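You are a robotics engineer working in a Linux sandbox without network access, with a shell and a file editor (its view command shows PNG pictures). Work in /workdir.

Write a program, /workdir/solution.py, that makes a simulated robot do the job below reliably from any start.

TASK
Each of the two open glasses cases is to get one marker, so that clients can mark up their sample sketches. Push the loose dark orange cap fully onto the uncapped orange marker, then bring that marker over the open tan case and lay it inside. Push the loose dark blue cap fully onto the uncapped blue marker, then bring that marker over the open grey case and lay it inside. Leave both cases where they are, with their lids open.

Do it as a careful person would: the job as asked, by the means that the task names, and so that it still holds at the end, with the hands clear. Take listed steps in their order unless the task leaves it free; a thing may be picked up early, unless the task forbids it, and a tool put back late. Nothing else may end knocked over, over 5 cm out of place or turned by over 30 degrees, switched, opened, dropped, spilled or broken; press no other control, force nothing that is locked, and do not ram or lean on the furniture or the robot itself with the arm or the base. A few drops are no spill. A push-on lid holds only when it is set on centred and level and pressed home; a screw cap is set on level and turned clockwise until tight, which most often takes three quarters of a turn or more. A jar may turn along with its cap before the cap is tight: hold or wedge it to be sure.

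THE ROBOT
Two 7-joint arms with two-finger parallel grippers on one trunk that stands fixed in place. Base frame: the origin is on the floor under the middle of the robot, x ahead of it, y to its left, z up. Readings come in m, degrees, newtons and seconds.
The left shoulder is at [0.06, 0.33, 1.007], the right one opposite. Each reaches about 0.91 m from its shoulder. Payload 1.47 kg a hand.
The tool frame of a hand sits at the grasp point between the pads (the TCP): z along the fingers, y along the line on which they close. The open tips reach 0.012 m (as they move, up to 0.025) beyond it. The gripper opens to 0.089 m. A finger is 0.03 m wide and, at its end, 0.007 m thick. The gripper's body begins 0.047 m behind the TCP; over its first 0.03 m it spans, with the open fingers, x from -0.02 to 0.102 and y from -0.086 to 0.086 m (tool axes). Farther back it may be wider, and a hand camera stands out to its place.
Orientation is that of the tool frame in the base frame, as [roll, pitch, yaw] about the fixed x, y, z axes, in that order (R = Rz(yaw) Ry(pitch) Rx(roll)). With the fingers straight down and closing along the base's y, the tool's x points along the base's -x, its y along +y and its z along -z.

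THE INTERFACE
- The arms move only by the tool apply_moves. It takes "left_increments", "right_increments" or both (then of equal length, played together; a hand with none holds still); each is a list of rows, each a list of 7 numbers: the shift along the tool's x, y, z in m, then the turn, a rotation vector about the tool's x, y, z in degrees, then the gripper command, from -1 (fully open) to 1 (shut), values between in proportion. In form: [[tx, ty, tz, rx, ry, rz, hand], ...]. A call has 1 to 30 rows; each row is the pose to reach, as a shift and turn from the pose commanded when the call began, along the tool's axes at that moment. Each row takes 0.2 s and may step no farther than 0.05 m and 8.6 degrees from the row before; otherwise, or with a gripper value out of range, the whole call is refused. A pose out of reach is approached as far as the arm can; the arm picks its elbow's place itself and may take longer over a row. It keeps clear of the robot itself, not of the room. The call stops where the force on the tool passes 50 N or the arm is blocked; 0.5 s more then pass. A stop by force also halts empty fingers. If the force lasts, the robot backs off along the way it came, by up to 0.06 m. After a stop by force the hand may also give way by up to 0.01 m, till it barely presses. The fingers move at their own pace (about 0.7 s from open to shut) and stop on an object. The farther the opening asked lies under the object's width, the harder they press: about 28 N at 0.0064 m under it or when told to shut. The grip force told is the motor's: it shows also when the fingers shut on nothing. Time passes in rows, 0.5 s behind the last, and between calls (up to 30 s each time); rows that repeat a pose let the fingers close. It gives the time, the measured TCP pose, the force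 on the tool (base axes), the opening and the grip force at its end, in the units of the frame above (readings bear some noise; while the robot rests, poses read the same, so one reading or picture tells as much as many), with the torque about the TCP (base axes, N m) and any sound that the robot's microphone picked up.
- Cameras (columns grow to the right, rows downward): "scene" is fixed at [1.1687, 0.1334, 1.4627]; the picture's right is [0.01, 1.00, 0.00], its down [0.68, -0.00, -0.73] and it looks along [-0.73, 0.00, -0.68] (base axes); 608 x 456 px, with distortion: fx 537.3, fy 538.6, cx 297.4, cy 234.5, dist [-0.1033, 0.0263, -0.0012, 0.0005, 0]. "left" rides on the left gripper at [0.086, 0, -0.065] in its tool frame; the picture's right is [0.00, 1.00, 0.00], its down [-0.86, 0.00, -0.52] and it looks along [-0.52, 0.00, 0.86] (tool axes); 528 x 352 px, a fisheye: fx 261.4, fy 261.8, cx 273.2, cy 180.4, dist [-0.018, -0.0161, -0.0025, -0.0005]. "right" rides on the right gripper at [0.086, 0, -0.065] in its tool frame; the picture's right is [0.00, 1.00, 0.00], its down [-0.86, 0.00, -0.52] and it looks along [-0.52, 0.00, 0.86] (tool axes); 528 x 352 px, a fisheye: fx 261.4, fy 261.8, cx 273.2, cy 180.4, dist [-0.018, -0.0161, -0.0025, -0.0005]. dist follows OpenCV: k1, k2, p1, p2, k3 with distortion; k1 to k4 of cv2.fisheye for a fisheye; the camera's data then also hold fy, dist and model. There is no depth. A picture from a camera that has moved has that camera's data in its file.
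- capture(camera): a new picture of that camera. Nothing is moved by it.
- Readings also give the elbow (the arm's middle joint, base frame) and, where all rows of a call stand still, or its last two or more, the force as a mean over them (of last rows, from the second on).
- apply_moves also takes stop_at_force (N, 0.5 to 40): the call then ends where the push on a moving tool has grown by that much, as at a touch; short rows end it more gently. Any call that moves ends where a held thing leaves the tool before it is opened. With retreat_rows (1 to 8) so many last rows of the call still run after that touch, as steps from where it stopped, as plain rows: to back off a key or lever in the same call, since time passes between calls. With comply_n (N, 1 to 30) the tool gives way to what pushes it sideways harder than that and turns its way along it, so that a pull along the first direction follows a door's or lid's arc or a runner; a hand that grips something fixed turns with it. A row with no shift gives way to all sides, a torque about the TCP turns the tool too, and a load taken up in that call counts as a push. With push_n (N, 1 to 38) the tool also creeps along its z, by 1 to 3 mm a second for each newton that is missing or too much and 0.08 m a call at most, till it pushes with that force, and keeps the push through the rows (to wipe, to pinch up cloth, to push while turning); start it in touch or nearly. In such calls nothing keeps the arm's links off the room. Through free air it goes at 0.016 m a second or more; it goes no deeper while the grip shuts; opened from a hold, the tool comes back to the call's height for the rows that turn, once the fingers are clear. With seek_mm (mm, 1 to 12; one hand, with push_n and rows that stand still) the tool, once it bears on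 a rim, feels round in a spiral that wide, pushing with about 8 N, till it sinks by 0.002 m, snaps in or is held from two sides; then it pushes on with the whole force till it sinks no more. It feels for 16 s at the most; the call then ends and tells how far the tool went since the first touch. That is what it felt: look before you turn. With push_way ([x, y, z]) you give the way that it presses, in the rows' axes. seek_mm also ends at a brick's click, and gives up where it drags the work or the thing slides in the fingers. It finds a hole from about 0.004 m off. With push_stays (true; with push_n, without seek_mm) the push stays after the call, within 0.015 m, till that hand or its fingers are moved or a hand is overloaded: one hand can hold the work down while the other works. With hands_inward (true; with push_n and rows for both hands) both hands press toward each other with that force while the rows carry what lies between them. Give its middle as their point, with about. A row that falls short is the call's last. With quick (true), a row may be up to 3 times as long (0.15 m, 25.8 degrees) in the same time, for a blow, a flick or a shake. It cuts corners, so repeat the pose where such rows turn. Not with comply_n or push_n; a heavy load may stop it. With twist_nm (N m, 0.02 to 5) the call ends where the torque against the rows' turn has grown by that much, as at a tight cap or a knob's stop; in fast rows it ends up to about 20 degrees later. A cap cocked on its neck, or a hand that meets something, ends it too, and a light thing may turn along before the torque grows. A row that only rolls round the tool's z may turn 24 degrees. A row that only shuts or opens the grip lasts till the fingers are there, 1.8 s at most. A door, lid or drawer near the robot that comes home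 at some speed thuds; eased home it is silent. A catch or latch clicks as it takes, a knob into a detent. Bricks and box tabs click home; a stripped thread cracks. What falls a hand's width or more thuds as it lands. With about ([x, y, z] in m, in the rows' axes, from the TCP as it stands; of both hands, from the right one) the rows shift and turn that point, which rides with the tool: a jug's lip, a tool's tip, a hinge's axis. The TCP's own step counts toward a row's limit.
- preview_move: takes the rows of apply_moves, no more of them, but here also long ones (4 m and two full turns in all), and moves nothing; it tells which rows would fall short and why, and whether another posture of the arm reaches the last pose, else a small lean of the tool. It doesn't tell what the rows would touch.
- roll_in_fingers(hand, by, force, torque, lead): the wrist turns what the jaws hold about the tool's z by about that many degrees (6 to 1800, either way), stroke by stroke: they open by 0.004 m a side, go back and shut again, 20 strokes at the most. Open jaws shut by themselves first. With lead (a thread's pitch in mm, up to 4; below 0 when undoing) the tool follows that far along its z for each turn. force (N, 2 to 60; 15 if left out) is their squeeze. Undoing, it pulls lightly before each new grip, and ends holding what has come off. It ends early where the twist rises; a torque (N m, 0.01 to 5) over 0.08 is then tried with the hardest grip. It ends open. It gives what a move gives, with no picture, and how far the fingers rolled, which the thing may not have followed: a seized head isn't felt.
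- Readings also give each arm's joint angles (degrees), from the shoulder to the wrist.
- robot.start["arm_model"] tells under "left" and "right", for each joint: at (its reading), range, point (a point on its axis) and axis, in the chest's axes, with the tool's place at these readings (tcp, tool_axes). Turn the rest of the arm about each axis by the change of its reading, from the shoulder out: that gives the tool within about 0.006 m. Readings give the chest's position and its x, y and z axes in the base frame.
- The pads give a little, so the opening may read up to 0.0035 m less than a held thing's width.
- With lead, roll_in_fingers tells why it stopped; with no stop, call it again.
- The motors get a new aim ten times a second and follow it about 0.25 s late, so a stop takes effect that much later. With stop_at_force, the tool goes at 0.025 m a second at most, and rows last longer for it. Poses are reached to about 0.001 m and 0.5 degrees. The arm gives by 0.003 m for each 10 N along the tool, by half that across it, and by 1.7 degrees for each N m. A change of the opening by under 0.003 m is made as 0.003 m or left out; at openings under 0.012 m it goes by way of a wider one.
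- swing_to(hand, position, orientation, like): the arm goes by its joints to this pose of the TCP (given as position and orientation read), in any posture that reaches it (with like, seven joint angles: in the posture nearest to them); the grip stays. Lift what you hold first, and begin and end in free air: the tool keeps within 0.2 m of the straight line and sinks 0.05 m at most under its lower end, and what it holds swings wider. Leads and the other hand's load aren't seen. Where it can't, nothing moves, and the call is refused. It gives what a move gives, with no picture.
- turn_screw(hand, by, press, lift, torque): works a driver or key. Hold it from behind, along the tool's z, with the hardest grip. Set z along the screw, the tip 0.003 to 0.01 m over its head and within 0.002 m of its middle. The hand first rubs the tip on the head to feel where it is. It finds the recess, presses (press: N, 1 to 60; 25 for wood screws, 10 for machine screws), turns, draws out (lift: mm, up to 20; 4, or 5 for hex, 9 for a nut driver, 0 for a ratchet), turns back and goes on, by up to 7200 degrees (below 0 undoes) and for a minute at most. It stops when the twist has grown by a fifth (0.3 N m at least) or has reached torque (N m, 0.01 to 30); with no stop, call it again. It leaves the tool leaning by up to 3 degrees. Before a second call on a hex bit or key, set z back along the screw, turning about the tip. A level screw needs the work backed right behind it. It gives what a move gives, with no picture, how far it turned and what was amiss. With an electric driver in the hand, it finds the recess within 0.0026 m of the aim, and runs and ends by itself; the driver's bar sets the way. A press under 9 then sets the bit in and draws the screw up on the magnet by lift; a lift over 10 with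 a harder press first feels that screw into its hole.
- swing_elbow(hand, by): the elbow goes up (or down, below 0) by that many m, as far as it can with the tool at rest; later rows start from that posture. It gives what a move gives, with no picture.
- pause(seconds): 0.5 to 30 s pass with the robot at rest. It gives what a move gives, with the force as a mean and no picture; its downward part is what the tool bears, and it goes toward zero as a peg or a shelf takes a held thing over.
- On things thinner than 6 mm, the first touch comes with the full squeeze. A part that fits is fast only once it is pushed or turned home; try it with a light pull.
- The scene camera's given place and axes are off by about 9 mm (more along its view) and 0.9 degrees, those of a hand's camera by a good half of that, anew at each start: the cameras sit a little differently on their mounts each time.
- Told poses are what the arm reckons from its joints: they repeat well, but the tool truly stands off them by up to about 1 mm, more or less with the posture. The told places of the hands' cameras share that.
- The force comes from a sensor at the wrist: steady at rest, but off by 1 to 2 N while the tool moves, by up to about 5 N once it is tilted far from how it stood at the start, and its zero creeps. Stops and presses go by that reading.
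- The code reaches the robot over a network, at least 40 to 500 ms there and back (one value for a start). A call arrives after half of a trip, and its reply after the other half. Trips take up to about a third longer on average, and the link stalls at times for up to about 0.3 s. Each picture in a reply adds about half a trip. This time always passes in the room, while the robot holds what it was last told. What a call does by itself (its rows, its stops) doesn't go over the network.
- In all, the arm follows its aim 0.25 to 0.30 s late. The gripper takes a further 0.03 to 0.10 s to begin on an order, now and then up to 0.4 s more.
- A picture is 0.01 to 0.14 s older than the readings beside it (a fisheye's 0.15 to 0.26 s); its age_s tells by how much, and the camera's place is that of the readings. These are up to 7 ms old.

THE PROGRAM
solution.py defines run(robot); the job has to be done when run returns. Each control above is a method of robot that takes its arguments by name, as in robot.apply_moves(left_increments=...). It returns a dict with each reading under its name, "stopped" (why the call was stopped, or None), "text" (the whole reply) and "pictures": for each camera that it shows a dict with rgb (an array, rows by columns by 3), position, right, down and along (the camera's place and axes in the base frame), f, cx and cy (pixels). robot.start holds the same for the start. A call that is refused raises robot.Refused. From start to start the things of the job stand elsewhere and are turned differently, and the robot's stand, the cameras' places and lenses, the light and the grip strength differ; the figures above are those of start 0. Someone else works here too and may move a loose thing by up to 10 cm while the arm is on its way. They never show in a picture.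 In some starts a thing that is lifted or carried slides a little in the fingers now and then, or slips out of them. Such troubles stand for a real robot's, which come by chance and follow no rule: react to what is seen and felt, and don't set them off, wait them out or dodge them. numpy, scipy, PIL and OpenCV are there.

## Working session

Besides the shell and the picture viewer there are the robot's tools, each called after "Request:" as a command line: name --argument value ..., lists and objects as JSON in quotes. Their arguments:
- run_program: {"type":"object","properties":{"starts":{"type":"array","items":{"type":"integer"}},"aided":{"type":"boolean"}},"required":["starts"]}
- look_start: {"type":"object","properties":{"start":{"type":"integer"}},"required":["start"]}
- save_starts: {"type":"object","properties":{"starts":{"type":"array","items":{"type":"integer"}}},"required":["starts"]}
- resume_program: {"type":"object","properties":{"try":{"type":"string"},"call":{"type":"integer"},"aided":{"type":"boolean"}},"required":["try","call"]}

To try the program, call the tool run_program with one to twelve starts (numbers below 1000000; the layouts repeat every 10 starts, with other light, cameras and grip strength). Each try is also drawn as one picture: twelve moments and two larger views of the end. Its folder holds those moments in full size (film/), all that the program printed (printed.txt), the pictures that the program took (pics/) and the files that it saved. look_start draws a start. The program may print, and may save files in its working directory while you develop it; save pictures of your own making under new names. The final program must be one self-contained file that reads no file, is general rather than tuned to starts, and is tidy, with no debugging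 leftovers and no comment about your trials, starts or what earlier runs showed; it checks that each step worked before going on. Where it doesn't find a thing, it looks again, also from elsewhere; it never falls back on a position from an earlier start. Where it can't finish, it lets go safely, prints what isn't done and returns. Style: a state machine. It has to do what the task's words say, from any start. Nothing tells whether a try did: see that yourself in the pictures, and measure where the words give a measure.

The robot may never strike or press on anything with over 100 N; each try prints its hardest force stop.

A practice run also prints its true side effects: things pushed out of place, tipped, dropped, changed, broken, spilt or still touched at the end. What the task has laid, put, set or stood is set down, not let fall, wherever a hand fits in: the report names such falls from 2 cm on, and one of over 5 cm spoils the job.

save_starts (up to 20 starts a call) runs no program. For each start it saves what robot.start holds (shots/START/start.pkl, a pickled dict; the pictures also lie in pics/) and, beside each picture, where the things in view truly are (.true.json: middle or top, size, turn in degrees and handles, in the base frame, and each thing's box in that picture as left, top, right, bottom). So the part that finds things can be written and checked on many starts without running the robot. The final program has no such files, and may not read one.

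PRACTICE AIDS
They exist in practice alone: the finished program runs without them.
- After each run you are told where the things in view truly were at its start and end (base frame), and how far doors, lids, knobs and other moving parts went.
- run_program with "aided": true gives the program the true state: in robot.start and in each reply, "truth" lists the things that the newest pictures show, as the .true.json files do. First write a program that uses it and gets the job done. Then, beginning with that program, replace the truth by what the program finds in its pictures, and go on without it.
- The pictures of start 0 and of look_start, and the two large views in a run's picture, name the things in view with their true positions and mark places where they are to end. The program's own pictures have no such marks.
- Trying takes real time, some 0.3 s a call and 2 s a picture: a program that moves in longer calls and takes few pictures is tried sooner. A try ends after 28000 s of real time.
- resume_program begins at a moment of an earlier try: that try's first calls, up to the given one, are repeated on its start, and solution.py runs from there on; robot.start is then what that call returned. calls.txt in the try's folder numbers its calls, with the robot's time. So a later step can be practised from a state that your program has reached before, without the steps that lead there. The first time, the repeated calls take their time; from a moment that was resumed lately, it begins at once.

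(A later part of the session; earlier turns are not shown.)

View /workdir/dev/a.png

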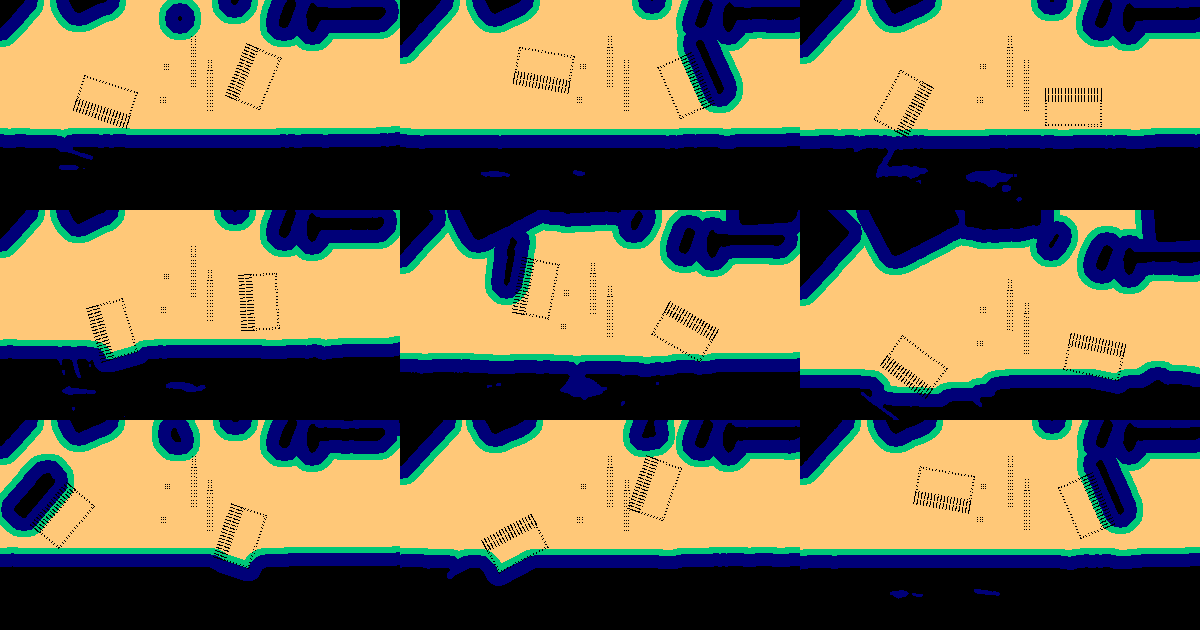

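```bash
cd /workdir && wc -l src/*.py dev/*.py && cat build.sh && cat src/00_head.py src/10_geom.py src/20_shapes.py
```

```text
    80 src/00_head.py
    88 src/10_geom.py
   220 src/20_shapes.py
   140 src/30_arms.py
   171 src/40_view.py
   185 src/45_fit.py
   225 src/50_eyes.py
   345 src/60_plan.py
   408 src/70_machine.py
    10 dev/bare.py
     9 dev/cal.py
    71 dev/cal0.py
    26 dev/capb.py
    40 dev/col.py
    22 dev/e1.py
    42 dev/e2.py
    24 dev/e3.py
    15 dev/e4.py
    23 dev/e5.py
    24 dev/e6.py
    11 dev/f1.py
    13 dev/f2.py
    19 dev/f3.py
     8 dev/fing.py
    21 dev/fing2.py
     7 dev/fing3.py
     6 dev/head.py
    65 dev/lib0.py
     4 dev/ls.py
    17 dev/off.py
    17 dev/off2.py
     7 dev/paint.py
    39 dev/plan_test.py
    14 dev/press.py
    24 dev/prof.py
    10 dev/q.py
    32 dev/replay.py
     7 dev/show.py
    23 dev/slips.py
    46 dev/spy.py
    24 dev/stat1.py
    14 dev/stat2.py
    22 dev/stat3.py
    25 dev/stub_eyes.py
    20 dev/t1.py
     7 dev/tab.py
     8 dev/tr.py
    21 dev/truemount.py
    41 dev/truthparts.py
    34 dev/util.py
     6 dev/z2.py
     7 dev/z3.py
    13 dev/zoom.py
  2800 total
#!/bin/bash
cd /workdir
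case $1 in
 stub) cat src/[0-4]*.py dev/stub_eyes.py src/[67]*.py dev/spy.py > solution.py;;
 spy) cat src/*.py dev/spy.py > solution.py;;
 *) cat src/*.py > solution.py;;
esac
python3 -c "import ast;ast.parse(open('solution.py').read())"
"""Cap the orange and the blue marker and lay each one in its glasses case.

A state machine. The hand cameras calibrate themselves on the table's grain, find
the things by colour and fit their outlines. One hand takes the cap, the other the
marker; they are lined up by eye, pushed together till the cap snaps home, and the
marker is tilted into its case. Every state checks its result and picks the next.
"""

import itertools
from collections import Counter
from dataclasses import dataclass, replace
from functools import lru_cache

import cv2
import numpy as np
from scipy.spatial.transform import Rotation

JOBS = (("orange", "tan"), ("blue", "grey"))

# The table's height is taken as built unless the cameras find it off by more than this.
TABLE_HEIGHT, TABLE_DOUBT = 0.75, 0.003

# The part of the table that is searched, and the size of a cell in maps of it.
MAP_LOW, MAP_HIGH, MAP_STEP = np.array([0.25, -0.60]), np.array([0.88, 0.60]), 0.003

# Pictures are scaled so that the table's wood has this colour.
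WOOD = np.array([154.0, 91.0, 39.0])
PAINTS = ("orange", "dark orange", "blue", "dark blue", "white", "lining")

# How the inside of an edge differs from its outside; PLAIN edges have like colours on both sides.
REDDER, COOLER, LIGHTER, PLAIN = range(4)

# Edges are sought in brightness and, weighted more, in two colour differences.
TONE_AXES = np.array([[0.33, 0.33, 0.33], [1.0, -1.0, 0.0], [0.0, 0.8, -0.8]], np.float32).T
EDGE_CONTRAST, FIT_STIFFNESS, SIGHT = 0.5, 1.8, 0.42

# How far a fit may move a thing (along, aside, degrees), and what its share of matching edges means.
FOLLOW_LEEWAY = (0.005, 0.004, 6)
SEARCH_LEEWAY = {"case": (0.014, 0.010, 7), "marker": (0.022, 0.005, 4), "cap": (0.006, 0.005, 14)}
ABSENT, LIKELY, SURE = 0.35, 0.45, 0.72
FOUND = {"case": 0.58, "marker": 0.58, "cap": 0.58}

# Sizes in metres. Profiles are (distance along the axis, radius).
RADIUS = 0.0076
MARKER_LENGTH, SHOULDER, CAP_LENGTH = 0.150, 0.119, 0.039
BAND = (0.0355, 0.050)
BARREL = ((0.0, 0.0064), (BAND[0], RADIUS), (SHOULDER, RADIUS))
NIB = ((SHOULDER, 0.0052), (0.136, 0.0052), (0.142, 0.0028), (MARKER_LENGTH, 0.0014))
CAP = ((0.0, RADIUS), (CAP_LENGTH, 0.0062))
LENGTH = {"marker": MARKER_LENGTH, "cap": CAP_LENGTH, "capped": SHOULDER + CAP_LENGTH}

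CASE_INNER, CASE_OUTER = (0.080, 0.035), (0.0835, 0.0385)
CASE_FLOOR, CASE_RIM, CASE_CORNER = 0.002, 0.022, 0.012
LID_ANGLE, LID_DEPTH = 100.0, 0.022

FULL_OPENING, FINGER_HALF, FINGER_THICK = 0.0887, 0.015, 0.007
FINGER_CORE = (0.0, 0.048, -0.01)
FINGER_EDGES = (((0.0140, 0.0470, 0.0113), (0.0143, 0.0499, 0.0115)), ((0.0100, 0.0451, 0.0117), (-0.012, 0.0451, 0.0117)),
                ((-0.0148, 0.0449, 0.009), (-0.0148, 0.0448, -0.022)), ((0.0153, 0.0518, 0.0100), (0.0153, 0.0518, -0.002)))
UPPER_ARM, FOREARM, FOREARM_SKEW, WRIST_BACK, WRIST_ASIDE = 0.298, 0.351, 0.222, 0.247, 0.076
MAX_STRETCH, MAX_WRIST_ROLL, LEAST_WRIST_FOLD = 0.635, 150.0, 14.0
RELEASE_OPENING, LEAST_GRIP = 0.026, 0.009

# The cap is set down this far before the nib, and slides on freely to this depth.
LINE_UP_GAP, CATCH_DEPTH, LOOSE_DEPTH = 0.008, 0.012, 0.0295

# The shut hands start this far from the marker's ends; the cost of each turn of a hand to it.
PUSH_GAP, MOST_PUSH = 0.004, 40.0
PUSH_SPINS = {180: 0.0, 0: 0.5, 90: 1.0, -90: 1.0}

# Poses of the left hand for the first look (x, y, z, yaw, pitch); the right one mirrors them.
SURVEY_POSES = ((0.56, 0.22, 0.97, -90, 0), (0.53, 0.21, 1.00, -10, 28), (0.60, 0.14, 0.92, 10, 0))

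# Offsets of the cap (aside, up) to try in turn, should its rim catch on the neck.
PROBES = ((0.0, 0.0), (0.0008, 0.0004), (-0.0008, 0.0004), (0.0, 0.001))

# How often a state may be entered for one marker.
VISITS = {"search": 10, "take": 24, "set_down": 18, "slip_on": 7, "press_home": 5, "lay": 8, "decide": 120}


# ---------------------------------------------------------------- geometry

UP = np.array([0.0, 0.0, 1.0])
HANDS = ("left", "right")
OTHER = {"left": "right", "right": "left"}
OUTWARD = {"left": 1.0, "right": -1.0}


def unit(v):
    v = np.asarray(v, float)
    return v / max(np.linalg.norm(v), 1e-12)


def cross(a, b):
    return np.array([a[1] * b[2] - a[2] * b[1], a[2] * b[0] - a[0] * b[2], a[0] * b[1] - a[1] * b[0]])


def turn(vector):
    """Rotation matrix of a rotation vector given in degrees."""
    return Rotation.from_rotvec(np.asarray(vector, float), degrees=True).as_matrix()


def turn_vector(matrix):
    return Rotation.from_matrix(matrix).as_rotvec(degrees=True)


def pose(position, axes=None):
    matrix = np.eye(4)
    matrix[:3, 3] = position
    if axes is not None:
        matrix[:3, :3] = axes
    return matrix


def twisted(twist):
    """The pose given by a shift and a rotation vector in radians."""
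    return pose(twist[:3], Rotation.from_rotvec(twist[3:6]).as_matrix())


def inverse(matrix):
    return pose(-matrix[:3, :3].T @ matrix[:3, 3], matrix[:3, :3].T)


def apply(matrix, points):
    return points @ matrix[:3, :3].T + matrix[:3, 3]


def shifted(matrix, shift):
    return pose(matrix[:3, 3] + shift, matrix[:3, :3])


def axes_from(z, x):
    """Axes with the given z, and x as near as possible to the given one."""
    z = unit(z)
    x = np.asarray(x, float) - z * np.dot(x, z)
    if np.linalg.norm(x) < 1e-6:
        x = cross(z, np.eye(3)[np.argmin(abs(z))])
    x = unit(x)
    return np.array([x, cross(z, x), z]).T


def heading(degrees):
    return np.array([np.cos(np.radians(degrees)), np.sin(np.radians(degrees)), 0.0])


def bearing(v):
    return np.degrees(np.arctan2(v[1], v[0]))


def angle_between(a, b):
    return np.degrees(np.arctan2(np.linalg.norm(cross(a, b)), np.dot(a, b)))


def wrap(degrees):
    return (degrees + 180.0) % 360.0 - 180.0


def hand_axes(yaw, pitch=0.0, roll=0.0):
    """Fingers down, camera toward the heading yaw; pitch swings the fingers that way."""
    return axes_from(-UP, heading(yaw)) @ turn([0, pitch, 0]) @ turn([roll, 0, 0])


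def lean_and_yaw(axes):
    """Split a tool orientation into a lean from the vertical and a yaw."""
    lean = unit(cross(-UP, axes[:, 2])) * angle_between(-UP, axes[:, 2])
    return lean, bearing(turn(-lean) @ axes[:, 0])


# ---------------------------------------------------------------- shapes

@dataclass
class Box:
    frame: np.ndarray
    half: np.ndarray

    @staticmethod
    def spanning(x, y, z):
        ends = np.sort([x, y, z], axis=1)
        return Box(pose(ends.mean(1)), np.diff(ends, axis=1)[:, 0] / 2)

    def moved(self, matrix):
        return Box(matrix @ self.frame, self.half)

    def distance(self, points):
        over = abs((points - self.frame[:3, 3]) @ self.frame[:3, :3]) - self.half
        return np.linalg.norm(np.maximum(over, 0), axis=-1) + np.minimum(over.max(-1), 0)

    def surface(self, spacing):
        ticks = [np.linspace(-h, h, int(np.ceil(2 * h / spacing)) + 1) for h in self.half]
        grid = np.stack(np.meshgrid(*ticks, indexing="ij"), -1).reshape(-1, 3)
        return apply(self.frame, grid[(abs(grid) > self.half - 1e-9).any(1)])

    def hides(self, eye, points, margin=0.0):
        """Which of the points lie behind the box, seen from the eye."""
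        start = (eye - self.frame[:3, 3]) @ self.frame[:3, :3]
        way = (points - eye) @ self.frame[:3, :3] + 1e-12
        a, b = (-self.half - margin - start) / way, (self.half + margin - start) / way
        enter, leave = np.minimum(a, b).max(-1), np.maximum(a, b).min(-1)
        return (enter < leave) & (enter < 1) & (enter > 0)


def clearance(points, boxes):
    """Least distance of the points from the boxes, told up to 5 cm."""
    low, high, least = points.min(0), points.max(0), 0.05
    for box in boxes:
        centre, extent = box.frame[:3, 3], abs(box.frame[:3, :3]) @ box.half + least
        if (centre + extent > low).all() and (centre - extent < high).all():
            near = points[(abs(points - centre) < extent).all(1)]
            if len(near):
                least = min(least, box.distance(near).min())
    return least


def fingertip(opening):
    """How far the fingertips reach beyond the TCP."""
    return float(np.interp(opening, (0.0, 0.015, 0.03, 0.05, 0.07, FULL_OPENING),
                           (0.0243, 0.0253, 0.025, 0.0228, 0.0186, 0.0121)))


def finger_boxes(opening):
    inner, tip = opening / 2, fingertip(opening)
    steps = ((FINGER_HALF, 0.0, FINGER_THICK, 0.0, 0.060),
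             (0.011, 0.004, 0.014, 0.007, 0.060),
             (0.017, 0.004, 0.024, 0.040, 0.075))
    return [Box.spanning((-x, x), (side * (inner + y0), side * (inner + y1)), (tip - z0, tip - z1))
            for side in (1, -1) for x, y0, y1, z0, z1 in steps]


def gripper_boxes(opening):
    """Fingers, links and body, in the tool frame."""
    links = 0.043 + opening / 2
    return finger_boxes(opening) + [
        Box.spanning((-0.014, 0.014), (-links, links), (-0.090, fingertip(opening) - 0.062)),
        Box.spanning((-0.024, 0.024), (-0.050, 0.050), (-0.077, -0.047))]


def hand_boxes(opening):
    """The gripper with its wrist and its camera."""
    return gripper_boxes(opening) + [
        Box.spanning((-0.055, 0.040), (-0.053, 0.053), (-0.150, -0.077)),
        Box.spanning((-0.048, 0.048), (-0.048, 0.048), (-0.290, -0.150)),
        Box.spanning((0.068, 0.106), (-0.018, 0.018), (-0.095, -0.050)),
        Box.spanning((0.030, 0.085), (-0.010, 0.010), (-0.150, -0.085))]


@lru_cache(maxsize=None)
def hand_points(millimetres):
    return np.vstack([box.surface(0.006 if box.half.min() < 0.012 else 0.012)
                      for box in hand_boxes(millimetres / 1000)])


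@dataclass
class Part:
    """A marker, a cap or a capped marker. The frame's z runs from the rear or the mouth."""
    kind: str
    colour: str
    frame: np.ndarray

    @staticmethod
    def around(kind, colour, middle, axis):
        return Part(kind, colour, pose(middle - unit(axis) * LENGTH[kind] / 2, axes_from(axis, UP)))

    @property
    def axis(self):
        return self.frame[:3, 2]

    @property
    def length(self):
        return LENGTH[self.kind]

    @property
    def middle(self):
        return self.at(self.length / 2)

    @property
    def upright(self):
        return abs(self.axis[2]) > 0.9

    def at(self, station):
        return self.frame[:3, 3] + np.multiply.outer(station, self.axis)

    def moved(self, matrix):
        return replace(self, frame=matrix @ self.frame)

    def reversed(self):
        return Part.around(self.kind, self.colour, self.middle, -self.axis)

    def profile(self):
        if self.kind == "cap":
            return np.array(CAP)
        front = NIB if self.kind == "marker" else [(SHOULDER + s, r) for s, r in CAP]
        return np.array([*BARREL, *front])

    def boxes(self):
        pieces = [(RADIUS, 0, SHOULDER), (NIB[0][1], SHOULDER, self.length)] if self.kind == "marker" else [(RADIUS, 0, self.length)]
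        return [Box.spanning((-0.9 * r, 0.9 * r), (-0.9 * r, 0.9 * r), ends).moved(self.frame) for r, *ends in pieces]

    def points(self):
        stations = np.linspace(0, self.length, int(self.length / 0.005) + 1)
        radii = np.interp(stations, *self.profile().T)
        ring = np.array([heading(a) for a in range(0, 360, 45)])
        return apply(self.frame, (radii[:, None, None] * ring + np.outer(stations, UP)[:, None]).reshape(-1, 3))


@dataclass
class Case:
    """An open case. Its frame lies on the table: x along it, y toward the lid."""
    colour: str
    frame: np.ndarray

    @property
    def middle(self):
        return self.frame[:3, 3]

    @property
    def lid_frame(self):
        """The lid's own frame: that of the tray, mirrored in the rim and swung open."""
        hinge = np.array([0, CASE_OUTER[1], CASE_RIM])
        swing = pose(hinge, turn([-LID_ANGLE, 0, 0])) @ pose(-hinge)
        return self.frame @ swing @ pose([0, 0, CASE_RIM])

    def moved(self, matrix):
        return replace(self, frame=matrix @ self.frame)

    def lid_box(self):
        a, b = CASE_OUTER
        return Box.spanning((-a, a), (-b, b), (0, LID_DEPTH)).moved(self.lid_frame)

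    def side_walls(self):
        (a, b), height = CASE_OUTER, (0, CASE_RIM)
        return [Box.spanning((-a, a), (k * CASE_INNER[1], k * b), height).moved(self.frame) for k in (1, -1)]

    def end_walls(self):
        (a, b), height = CASE_OUTER, (0, CASE_RIM)
        return [Box.spanning((k * CASE_INNER[0], k * a), (-b, b), height).moved(self.frame) for k in (1, -1)]

    def boxes(self):
        return [self.lid_box()] + self.side_walls() + self.end_walls()

    def covers(self, point, margin=0.0):
        return bool((abs(apply(inverse(self.frame), point)[:2]) < np.add(CASE_INNER, margin)).all())


def displacement(before, after):
    """The least motion that takes one believed pose of a thing to another."""
    if isinstance(before, Case):
        return after.frame @ inverse(before.frame)
    swing = turn(unit(cross(before.axis, after.axis)) * angle_between(before.axis, after.axis))
    return pose(after.middle, swing) @ pose(-before.middle)


def separation(before, after):
    """How far the ends of a thing are apart in two believed poses."""
    ends = np.outer((-1, 1), [CASE_INNER[0], 0, 0]) if isinstance(before, Case) else np.outer((0, before.length), UP)
    return np.linalg.norm(apply(before.frame, ends) - apply(after.frame, ends), axis=1).max()


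def centred(part):
    """A part, in tool axes, as the closing pads leave it: midway between them."""
    flat = np.array([1.0, 0.0, 1.0])
    axis = unit(part.axis * flat)
    return replace(part, frame=pose(part.middle * flat - axis * part.length / 2, axes_from(axis, [0, 1, 0])))


def lies_in(part, case):
    ends = part.at(np.array([0.0, part.length]))
    low = ends[:, 2].max() < case.middle[2] + CASE_FLOOR + RADIUS + 0.007
    return low and all(case.covers(end, 0.003) for end in ends)


def cap_on(marker, depth):
    """The marker's cap, in line with it, with the nib this deep inside."""
    return Part("cap", marker.colour, pose(marker.at(MARKER_LENGTH - depth), marker.frame[:3, :3]))


def depth_in(marker, cap):
    """How deep the nib is in the cap; None unless the two are about in line."""
    offset = cap.at(0.0) - marker.at(MARKER_LENGTH)
    depth = -offset @ marker.axis
    aside, angle = (0.003, 10) if depth > 0 else (0.008, 25)
    if np.linalg.norm(cross(offset, marker.axis)) < aside and angle_between(marker.axis, cap.axis) < angle:
        return depth
    return None


def cap_side(marker):
    """The hand toward which the nib points."""
    return "left" if marker.axis[1] > 0 else "right"
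```

```bash
cd /workdir && cat src/30_arms.py src/60_plan.py
```

```text
# ---------------------------------------------------------------- arms

class Arms:
    """The robot's controls in terms of absolute tool poses."""

    def __init__(self, robot):
        self.robot = robot
        self.reading = robot.start
        self.opening = {hand: robot.start[hand + "_width"] for hand in HANDS}
        self.shoulder, self.roll_sign = {}, {}
        chest = np.array(robot.start["chest position"])
        for hand in HANDS:
            model = robot.start["arm_model"][hand]
            self.shoulder[hand] = chest + model["point"][1]
            self.roll_sign[hand] = -np.sign(np.dot(model["axis"][6], model["tool_axes"][2]))

    def tool(self, hand):
        axes = Rotation.from_euler("xyz", self.reading[hand + "_orientation"], degrees=True)
        return pose(self.reading[hand + "_position"], axes.as_matrix())

    def width(self, hand):
        return self.reading[hand + "_width"]

    def force(self, hand):
        return np.array(self.reading[hand + "_wrist_force"])

    def posture(self, hand, tool):
        """With the elbow up: the shoulder's distance from the wrist, and the wrist's three angles."""
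        z = tool[:3, 2]
        flange = tool[:3, 3] - WRIST_BACK * z - self.shoulder[hand]
        forearm = unit(flange)
        for _ in range(3):
            wrist = flange - WRIST_ASIDE * unit(forearm - z * (forearm @ z))
            stretch = np.linalg.norm(wrist)
            bend = np.arccos(np.clip((stretch ** 2 + FOREARM ** 2 - UPPER_ARM ** 2) / (2 * stretch * FOREARM), -1, 1))
            dip = bend + FOREARM_SKEW - np.arcsin(wrist[2] / stretch)
            ahead = heading(bearing(wrist))
            forearm = ahead * np.cos(dip) - UP * np.sin(dip)
        side, hinge = cross(UP, ahead), cross(forearm, z)
        return (stretch, np.degrees(np.arctan2(hinge @ cross(forearm, side), hinge @ side)),
                angle_between(forearm, z), np.degrees(np.arctan2(hinge @ tool[:3, 0], -hinge @ tool[:3, 1])))

    def wrist_roll(self, hand, tool):
        return self.posture(hand, tool)[3]

    def line(self, hand, start, end, step=0.03, roll_now=None):
        """Poses from start to end, eased, yawing the way that the last joint allows."""
        lean0, yaw0 = lean_and_yaw(start[:3, :3])
        lean1, yaw1 = lean_and_yaw(end[:3, :3])
        roll0 = self.wrist_roll(hand, start)
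        if roll_now is not None:
            roll0 = roll_now + wrap(roll0 - roll_now)
        spin = wrap(yaw1 - yaw0)
        if abs(spin) > 20:
            spin += 360 * round((self.wrist_roll(hand, end) - roll0 - spin) / 360)
        shift = end[:3, 3] - start[:3, 3]
        degrees = abs(spin) + np.linalg.norm(lean1 - lean0)
        count = int(max(np.linalg.norm(shift) / step, degrees / 6.2)) + 1
        poses = []
        for k in range(1, count + 1):
            t = k / count - 0.3 * np.sin(2 * np.pi * k / count) / (2 * np.pi)
            axes = turn(lean0 + t * (lean1 - lean0)) @ hand_axes(yaw0 + t * spin)
            poses.append(pose(start[:3, 3] + t * shift, axes))
        return poses

    def path(self, hand, targets, step=0.03):
        """Poses from where the hand is through the targets."""
        here, poses = self.tool(hand), []
        roll_now = self.roll_sign[hand] * self.reading[hand + "_joint angles"][6]
        for target in targets:
            poses += self.line(hand, here, target, step, roll_now)
            here, roll_now = target, None
        return poses

    def rows(self, hand, poses):
        base = inverse(self.tool(hand))
        grip = float(np.clip(1 - 2 * self.opening[hand] / FULL_OPENING, -1, 1))
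        rows, last = [], np.zeros(3)
        for step in (base @ p for p in poses):
            short = turn_vector(step[:3, :3])
            last = min((short, short - 360 * unit(short)), key=lambda v: np.linalg.norm(v - last))
            rows.append([*map(float, step[:3, 3]), *map(float, last), grip])
        return rows

    def play(self, paths, rest=2, **options):
        """Run the hands along their poses; False if a call was stopped."""
        count = max(len(p) for p in paths.values()) + rest
        paths = {hand: p + p[-1:] * (count - len(p)) for hand, p in paths.items()}
        size = int(np.ceil(count / np.ceil(count / 21)))
        for first in range(0, count, size):
            rows = {hand + "_increments": self.rows(hand, p[first:first + size])
                    for hand, p in paths.items()}
            self.reading = self.robot.apply_moves(**rows, **options)
            if self.reading["stopped"]:
                return False
        return True

    def move(self, hand, *targets, step=0.03, **options):
        return self.play({hand: self.path(hand, targets, step)}, **options)

    def nudge(self, hand, shift, step=0.005, **options):
        return self.move(hand, shifted(self.tool(hand), shift), step=step, **options)

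    def trim(self, hand, target):
        """Take out what is left of the error at a pose just reached."""
        for _ in range(2):
            error = inverse(target) @ self.tool(hand)
            if np.linalg.norm(error[:3, 3]) < 0.0005 and np.linalg.norm(turn_vector(error[:3, :3])) < 0.35:
                break
            self.move(hand, target, step=0.005)

    def set_opening(self, hand, opening):
        self.opening[hand] = opening
        self.play({hand: [self.tool(hand)]}, rest=3)

    def raise_elbow(self, hand):
        """Undo the elbow's drift to the side; the tool stays where it is."""
        if abs(self.reading[hand + "_joint angles"][2]) > 40:
            try:
                self.reading = self.robot.swing_elbow(hand=hand, by=0.2)
            except self.robot.Refused:
                pass

    def rest(self, seconds=0.5):
        self.reading = self.robot.pause(seconds=seconds)

    def can_reach(self, hand, poses):
        """Ask the robot whether the hand can follow these poses from where it is."""
        stride = int(np.ceil(len(poses) / 30))
        rows = self.rows(hand, poses[::-stride][::-1])
        try:
            reply = self.robot.preview_move(**{hand + "_increments": rows})
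        except self.robot.Refused:
            return False
        return "would fall short" not in reply["text"]

    def picture(self, camera):
        return self.robot.capture(camera=camera)["pictures"][camera]


# ---------------------------------------------------------------- planning

class World:
    """What is believed to be where. Held parts are given in their hand's tool frame."""

    def __init__(self):
        self.table = None
        self.centre = None
        self.cases = {}
        self.loose = {}
        self.capped = set()
        self.last_seen = {}
        self.held = {hand: None for hand in HANDS}

    @staticmethod
    def key(part):
        return part.colour, "cap" if part.kind == "cap" else "marker"

    def holder(self, key):
        return next((hand for hand, part in self.held.items() if part and self.key(part) == key), None)

    def part(self, key):
        hand = self.holder(key)
        return self.held[hand] if hand else self.loose.get(key)

    def unheld(self):
        """Keys of the things that should lie somewhere: cases, markers and loose caps."""
        keys = [(case, "case") for _, case in JOBS] + [(colour, "marker") for colour, _ in JOBS]
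        keys += [(colour, "cap") for colour, _ in JOBS if colour not in self.capped]
        return [key for key in keys if not self.holder(key)]

    def thing(self, key):
        return self.cases.get(key[0]) if key[1] == "case" else self.loose.get(key)

    def place(self, key, thing):
        self.last_seen[key] = thing.middle
        if key[1] == "case":
            self.cases[key[0]] = thing
        else:
            self.loose[key] = thing

    def forget(self, key):
        return self.cases.pop(key[0], None) if key[1] == "case" else self.loose.pop(key, None)

    def is_bare(self, points):
        return bool((points[:, 0] > self.front).all())

    def floor(self, point):
        return self.table + CASE_FLOOR * any(case.covers(point) for case in self.cases.values())

    def resting(self, part):
        """The part as it would stand or lie on the floor under it."""
        axis, height = unit(part.axis * [1, 1, 0]), RADIUS
        if part.upright:
            axis, height = UP * np.sign(part.axis[2]), part.length / 2
        elif part.kind == "cap":
            axis, height = axis + UP * (CAP[1][1] - RADIUS) / CAP_LENGTH, (RADIUS + CAP[1][1]) / 2
        return Part.around(part.kind, part.colour, np.array([*part.middle[:2], self.floor(part.middle) + height]), axis)

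    def may_be_propped(self, part):
        others = [*self.cases.values(), *(p for key, p in self.loose.items() if key != self.key(part))]
        return clearance(self.resting(part).points(), [box for other in others for box in other.boxes()]) < 0.006


@dataclass
class Grasp:
    opening: float
    hover: np.ndarray
    pose: np.ndarray
    lift: list


@dataclass
class Laying:
    hover: np.ndarray
    steps: list
    leave: np.ndarray


class Planner:
    """Chooses poses and routes that are within reach and clear of everything known."""

    def __init__(self, arms, world):
        self.arms, self.world = arms, world

    def obstacles(self, hand=None, skip=()):
        boxes = [box for case in self.world.cases.values() for box in case.boxes()]
        boxes += [box for key, part in self.world.loose.items() if key not in skip for box in part.boxes()]
        if hand:
            boxes += self.occupied(OTHER[hand], self.arms.tool(OTHER[hand]))
        return boxes

    def occupied(self, hand, tool):
        load = self.world.held[hand]
        boxes = hand_boxes(self.arms.width(hand)) + (load.boxes() if load else [])
        return [box.moved(tool) for box in boxes]

    def body(self, opening, load=None):
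        points = hand_points(2 * round(opening * 500))
        return np.vstack([points, load.points()]) if load else points

    def room(self, points, poses, boxes, table=True):
        """Least clearance of the tool-fixed points along the poses."""
        least = np.inf
        for tool in poses:
            placed = apply(tool, points)
            least = min(least, clearance(placed, boxes))
            if table:
                least = min(least, placed[:, 2].min() - self.world.table)
            if least < 0:
                break
        return least

    def effort(self, hand, tool):
        """A cost that grows toward the limits of the arm; infinite beyond them."""
        stretch, twist, bend, roll = self.arms.posture(hand, tool)
        fold = bend * np.cos(np.radians(twist))
        if stretch > MAX_STRETCH or abs(roll) > MAX_WRIST_ROLL or fold < LEAST_WRIST_FOLD:
            return np.inf
        return max(stretch - 0.60, 0) / 0.02 + max(28 - fold, 0) / 8 + max(abs(roll) - 105, 0) / 30

    def route(self, hand, target):
        """The lowest clear way to the target, or None."""
        here, boxes = self.arms.tool(hand), self.obstacles(hand)
        points = self.body(self.arms.width(hand), self.world.held[hand])
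        wanted = max(min(0.02, 0.8 * self.room(points, [here, target], boxes)), 0.0)
        ways = [[target]]
        for height in self.world.table + np.arange(0.07, 0.32, 0.025):
            if height > min(here[2, 3], target[2, 3]):
                up, over = (shifted(p, UP * max(height - p[2, 3], 0)) for p in (here, target))
                ways.append([up, over, target])
        refusals = 0
        for way in ways:
            if self.room(points, self.arms.path(hand, way, step=0.012), boxes) >= wanted:
                if self.arms.can_reach(hand, self.arms.path(hand, way)):
                    return way
                refusals += 1
                if refusals == 3:
                    break
        return None

    def grips(self, hand, part):
        """Ways to pinch the part, as (cost, opening, tool pose)."""
        openings = ((0.038, 0.0), (0.028, 0.7), (0.022, 2.5))
        if part.upright:
            ahead = bearing(part.middle - self.arms.shoulder[hand])
            for aside, pitch, (opening, cost) in itertools.product(
                    range(-160, 161, 20), (50, 42, 35), openings):
                axes = hand_axes(ahead + aside, pitch)
                bare = 0.005 + FINGER_HALF * np.sin(np.radians(pitch))
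                tips = part.at(bare if part.axis[2] > 0 else CAP_LENGTH - bare)
                yield (cost + abs(aside) / 180 + (50 - pitch) / 15, opening,
                       pose(tips - axes[:, 2] * fingertip(2 * RADIUS), axes))
            return
        best, stations, front = {"cap": (0.024, (0.024,), -1),
                                 "marker": (0.07, np.arange(0.02, 0.081, 0.01), 1),
                                 "capped": (0.07, np.arange(0.02, 0.131, 0.01), 1)}[part.kind]
        floor = self.world.floor(part.middle)
        for station, side, pitch, roll, (opening, cost) in itertools.product(
                stations, (1, -1), (0, 7, -7, 14, -14, 21, -21, 30, -30), (0, 6, -6, 12, -12), openings):
            axes = hand_axes(bearing(side * part.axis), pitch, roll)
            lowest = (FINGER_HALF * abs(axes[2, 0]) + (opening / 2 + FINGER_THICK) * abs(axes[2, 1]))
            point = part.at(station)
            overlap = min((point[2] - floor - 0.0012 - lowest) / -axes[2, 2], 0.008)
            if overlap + FINGER_HALF * abs(axes[2, 0]) > 0.0025 and overlap > -0.002:
                cost += abs(station - best) / 0.02 + 2.0 * (side != front) + abs(pitch) / 10 + abs(roll) / 4
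                yield cost, opening, pose(point - axes[:, 2] * (fingertip(2 * RADIUS) - overlap), axes)

    def grasps(self, hand, part):
        """Clear grasps of a loose part, the best first."""
        boxes = self.obstacles(skip=[World.key(part)])
        options = [(cost + self.effort(hand, tool), opening, tool) for cost, opening, tool in self.grips(hand, part)]
        options = sorted((o for o in options if o[0] < np.inf), key=lambda o: o[0])
        for wanted, dearest in ((0.009, 4.5), (0.005, 9.0), (0.0015, np.inf)):
            for cost, opening, tool in options:
                if cost > dearest:
                    break
                points = self.body(opening)
                if self.room(points, [tool], boxes, table=False) < wanted:
                    continue
                if apply(tool, points[points[:, 2] < -0.04])[:, 2].min() < self.world.table + 0.008:
                    continue
                hover = self.way_out(hand, tool, points, boxes, wanted, (0.0,))
                loaded = self.body(2 * RADIUS, part.moved(inverse(tool)))
                lift = hover and self.way_out(hand, tool, loaded, boxes, wanted, (0.0, 0.015, -0.015))
                if lift:
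                    yield Grasp(opening, hover[-1], tool, lift)

    def way_out(self, hand, tool, points, boxes, wanted, sidesteps):
        """A short clear way up from a pose at the table."""
        wanted = min(wanted, self.room(points, [tool], boxes, table=False) - 0.0005)
        back = -tool[:3, 2] * 0.045
        for sidestep, rise, slant in itertools.product(sidesteps, (back, UP * 0.045), (0.0, 0.015, -0.015)):
            first = shifted(tool, tool[:3, 1] * sidestep + UP * 0.008 * bool(sidestep))
            last = shifted(first, rise + tool[:3, 1] * slant)
            if slant and not sidestep and len(sidesteps) == 1:
                continue
            poses = self.arms.line(hand, tool, first, 0.008) + self.arms.line(hand, first, last, 0.008)
            if self.effort(hand, last) < np.inf and self.room(points, poses, boxes, table=False) >= wanted:
                return [first, last]
        return None

    def holding(self, hand, frame, spin):
        """The tool pose that puts the held part at this frame, spun about its axis."""
        load = self.world.held[hand]
        grip = pose(load.frame[:3, 3], axes_from(load.axis, cross([0, 1, 0], load.axis)))
        return frame @ pose([0, 0, 0], turn([0, 0, spin])) @ inverse(grip)

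    def pushers(self, marker, length, wanted):
        """Poses of the two shut hands at the ends of a lying marker, or None."""
        if abs(marker.axis[1]) < 0.6:
            return None
        boxes = self.obstacles(skip=[(marker.colour, "marker"), (marker.colour, "cap")])
        points, found = self.body(0.0), {}
        for hand in HANDS:
            way = -OUTWARD[hand] * np.sign(marker.axis[1]) * marker.axis
            end = marker.at(length / 2) - way * (length / 2 + PUSH_GAP)
            options = []
            for spin, swing, slant in itertools.product(PUSH_SPINS, (0, 7, -7, 14, -14), (0, 5, -5)):
                axes = turn(way * swing) @ turn(cross(way, UP) * slant) @ hand_axes(bearing(way) + spin)
                fingers = points[points[:, 2] > fingertip(0.0) - 2 * RADIUS] @ axes.T
                tips = axes[:, 2] * fingertip(0.0)
                position = end - tips - way * ((fingers - tips) @ way).max()
                position[2] = self.world.table + 0.002 - fingers[:, 2].min()
                tool = pose(position, axes)
                options.append((PUSH_SPINS[spin] + abs(swing) / 7 + abs(slant) / 3 + self.effort(hand, tool), tool))
            options.sort(key=lambda option: option[0])
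            clear = (option for option in options if option[0] < np.inf and wanted <= self.room(
                points, [shifted(option[1], s) for s in (0, way * 0.012, -way * 0.008, UP * 0.03)], boxes, table=False))
            found[hand] = list(itertools.islice(clear, 6))
            if not found[hand]:
                return None
        for (_, left), (_, right) in sorted(itertools.product(*found.values()), key=lambda p: p[0][0] + p[1][0]):
            if self.room(points, [left], [box.moved(right) for box in hand_boxes(0.0)], table=False) > 0.045:
                return {"left": left, "right": right}
        return None

    def stroke_is_clear(self, hand, tool, marker, wanted):
        """Whether the hand, at the cap before the nib, can slide it on."""
        boxes = self.obstacles(skip=[(marker.colour, "marker"), (marker.colour, "cap")])
        poses = [shifted(tool, -marker.axis * d) for d in np.linspace(0, LINE_UP_GAP + LOOSE_DEPTH, 4)]
        poses += [shifted(p, UP * 0.04) for p in (poses[0], poses[-1])]
        return (all(self.effort(hand, p) < np.inf for p in poses)
                and self.room(self.body(0.028), poses, boxes, table=False) >= wanted)

    def workable(self, marker, wanted=0.003):
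        """Whether the cap can be slid on and pressed home where the marker lies."""
        hand, spot = cap_side(marker), cap_on(marker, -LINE_UP_GAP)
        if marker.middle[2] > self.world.table + RADIUS + 0.001:
            return False
        strokes = (tool for cost, opening, tool in self.grips(hand, spot) if cost < 1.5 and opening == 0.028)
        return (self.pushers(marker, LENGTH["capped"], wanted) is not None
                and any(self.stroke_is_clear(hand, tool, marker, wanted) for tool in strokes))

    def layings(self, hand, case, start=None):
        """Ways to tilt the held marker into the case: one end down to its wall, then level."""
        load, options = self.world.held[hand], []
        for way, aside, spin in itertools.product((1, -1), (0.008, 0.013, 0.003, 0.017), range(0, 360, 5)):
            axis = case.frame[:3, 0] * way
            middle = apply(case.frame, np.array([0, -aside, CASE_FLOOR + RADIUS]))
            tool = self.holding(hand, pose(middle - axis * load.length / 2, axes_from(axis, UP)), spin)
            lean = np.degrees(np.arcsin(tool[:3, 2] @ case.frame[:3, 1]))
            if tool[2, 2] < -0.7 and -3 < lean < 17:
                cost = abs(aside - 0.008) / 0.008 + abs(lean - 5) / 6 + self.effort(hand, tool)
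                if start is not None:
                    cost += np.linalg.norm(turn_vector(start[:3, :3].T @ tool[:3, :3])) / 60
                options.append((cost, axis, middle, tool))
        boxes, fingers = self.obstacles(), self.body(RELEASE_OPENING)
        gripping, marker = self.body(2 * RADIUS), load.points()
        for wanted in (0.006, 0.002):
            for cost, axis, middle, tool in sorted(options, key=lambda o: o[0]):
                if cost == np.inf:
                    break
                lift = UP * max(self.world.table + CASE_FLOOR + 0.001 - apply(tool, fingers)[:, 2].min(), 0.0005)
                middle, tool = middle + lift, shifted(tool, lift)
                for end in (-1, 1):
                    low = middle + end * axis * load.length / 2
                    tilt = pose(low, turn(cross(UP, axis) * end * 9)) @ pose(-low)
                    wall = end * axis * (CASE_INNER[0] - load.length / 2)
                    hover = shifted(tool, UP * 0.055 - case.frame[:3, 1] * 0.004)
                    steps = [shifted(tilt @ tool, -end * axis * 0.005 + UP * 0.03),
                             shifted(tilt @ tool, -end * axis * 0.005 + UP * 0.005),
                             shifted(tilt @ tool, wall + UP * 0.005),
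                             shifted(tool, wall * 0.8 + UP * 0.003), shifted(tool, wall * 0.5)]
                    leave = shifted(steps[-1], UP * 0.06 - case.frame[:3, 1] * 0.004)
                    if (all(self.effort(hand, p) < np.inf for p in (hover, *steps))
                            and self.room(gripping, [hover, *steps], boxes, table=False) > wanted
                            and self.room(marker, [hover, *steps], [case.lid_box()], table=False) > wanted
                            and self.room(fingers, self.arms.line(hand, steps[-1], leave, 0.015), boxes, False) > wanted):
                        yield Laying(hover, steps, leave)
                        break

    def putting(self, hand, part):
        """The tool pose that lays the held part where this one lies, or tips it over there."""
        load = self.world.held[hand]
        for rise in (0, 10, 20, 30) if load.kind == "cap" else (0,):
            low = 0.0 if load.axis[2] < 0 else load.length
            tilt = turn(cross(part.axis, UP) * rise * (-1 if low else 1))
            frame = pose(part.at(low), tilt) @ pose(-part.at(low)) @ part.frame
            frame[2, 3] += self.world.table - replace(part, frame=frame).points()[:, 2].min()
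            frame[:3, :3] = axes_from(frame[:3, 2], UP)
            tool = min((self.holding(hand, frame, spin) for spin in (0, 180)), key=lambda t: t[2, 2])
            points = apply(tool, self.body(RELEASE_OPENING))
            tips = self.body(RELEASE_OPENING)[:, 2] > -0.04
            if points[~tips, 2].min() > self.world.table + 0.015:
                return shifted(tool, UP * max(self.world.table + 0.001 - points[tips, 2].min(), 0))
        return None

    def spots(self, part, near):
        """Lying places for a part on free table in the middle, the best first."""
        boxes, options = self.obstacles(skip=[World.key(part)]), []
        marker = self.world.loose.get((part.colour, "marker"))
        for x, y in itertools.product(np.arange(0.42, 0.73, 0.02), np.arange(-0.14, 0.141, 0.02)):
            middle = np.array([x, y, self.world.table + RADIUS])
            if any(case.covers(middle, 0.02) for case in self.world.cases.values()):
                continue
            for yaw in range(0, 360, 45 if part.kind == "cap" else 15):
                axis = heading(yaw)
                off = angle_between(axis, marker.axis) if marker else np.degrees(np.arccos(abs(axis[1])))
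                if off < (95 if part.kind == "cap" else 50):
                    options.append((np.linalg.norm(middle[:2] - near[:2]) / 0.1 + abs(y) / 0.2 + off / 60, middle, axis))
        for _, middle, axis in sorted(options, key=lambda option: option[0]):
            spot = replace(part, frame=pose(middle - axis * part.length / 2, axes_from(axis, UP)))
            stations = np.linspace(-0.02, part.length + 0.04, 10)
            if (self.world.is_bare(spot.at(stations))
                    and clearance(spot.points(), boxes) > (0.025 if part.kind == "cap" else 0.012)):
                yield spot

    def set_downs(self, hand):
        """Tool poses that put the held part down: if they can, where the next step needs it."""
        load, boxes = self.world.held[hand], self.obstacles()
        here = load.moved(self.arms.tool(hand)).middle
        marker = self.world.loose.get((load.colour, "marker"))
        wishes = [(self.spots(load, here), None)]
        if load.kind == "marker":
            wishes[:0] = [(self.spots(load, here), wanted) for wanted in (0.014, 0.007)]
        elif load.kind == "cap" and marker and abs(load.axis[2]) < 0.55:
            wishes[:0] = [([cap_on(marker, -LINE_UP_GAP)], None)]
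        for spots, wanted in wishes:
            for spot in spots:
                tool = self.putting(hand, spot)
                if (tool is not None and self.effort(hand, tool) < 3
                        and self.room(self.body(RELEASE_OPENING), [tool, shifted(tool, UP * 0.04)], boxes, False) > 0.005
                        and (wanted is None or self.workable(spot, wanted))):
                    yield tool
```

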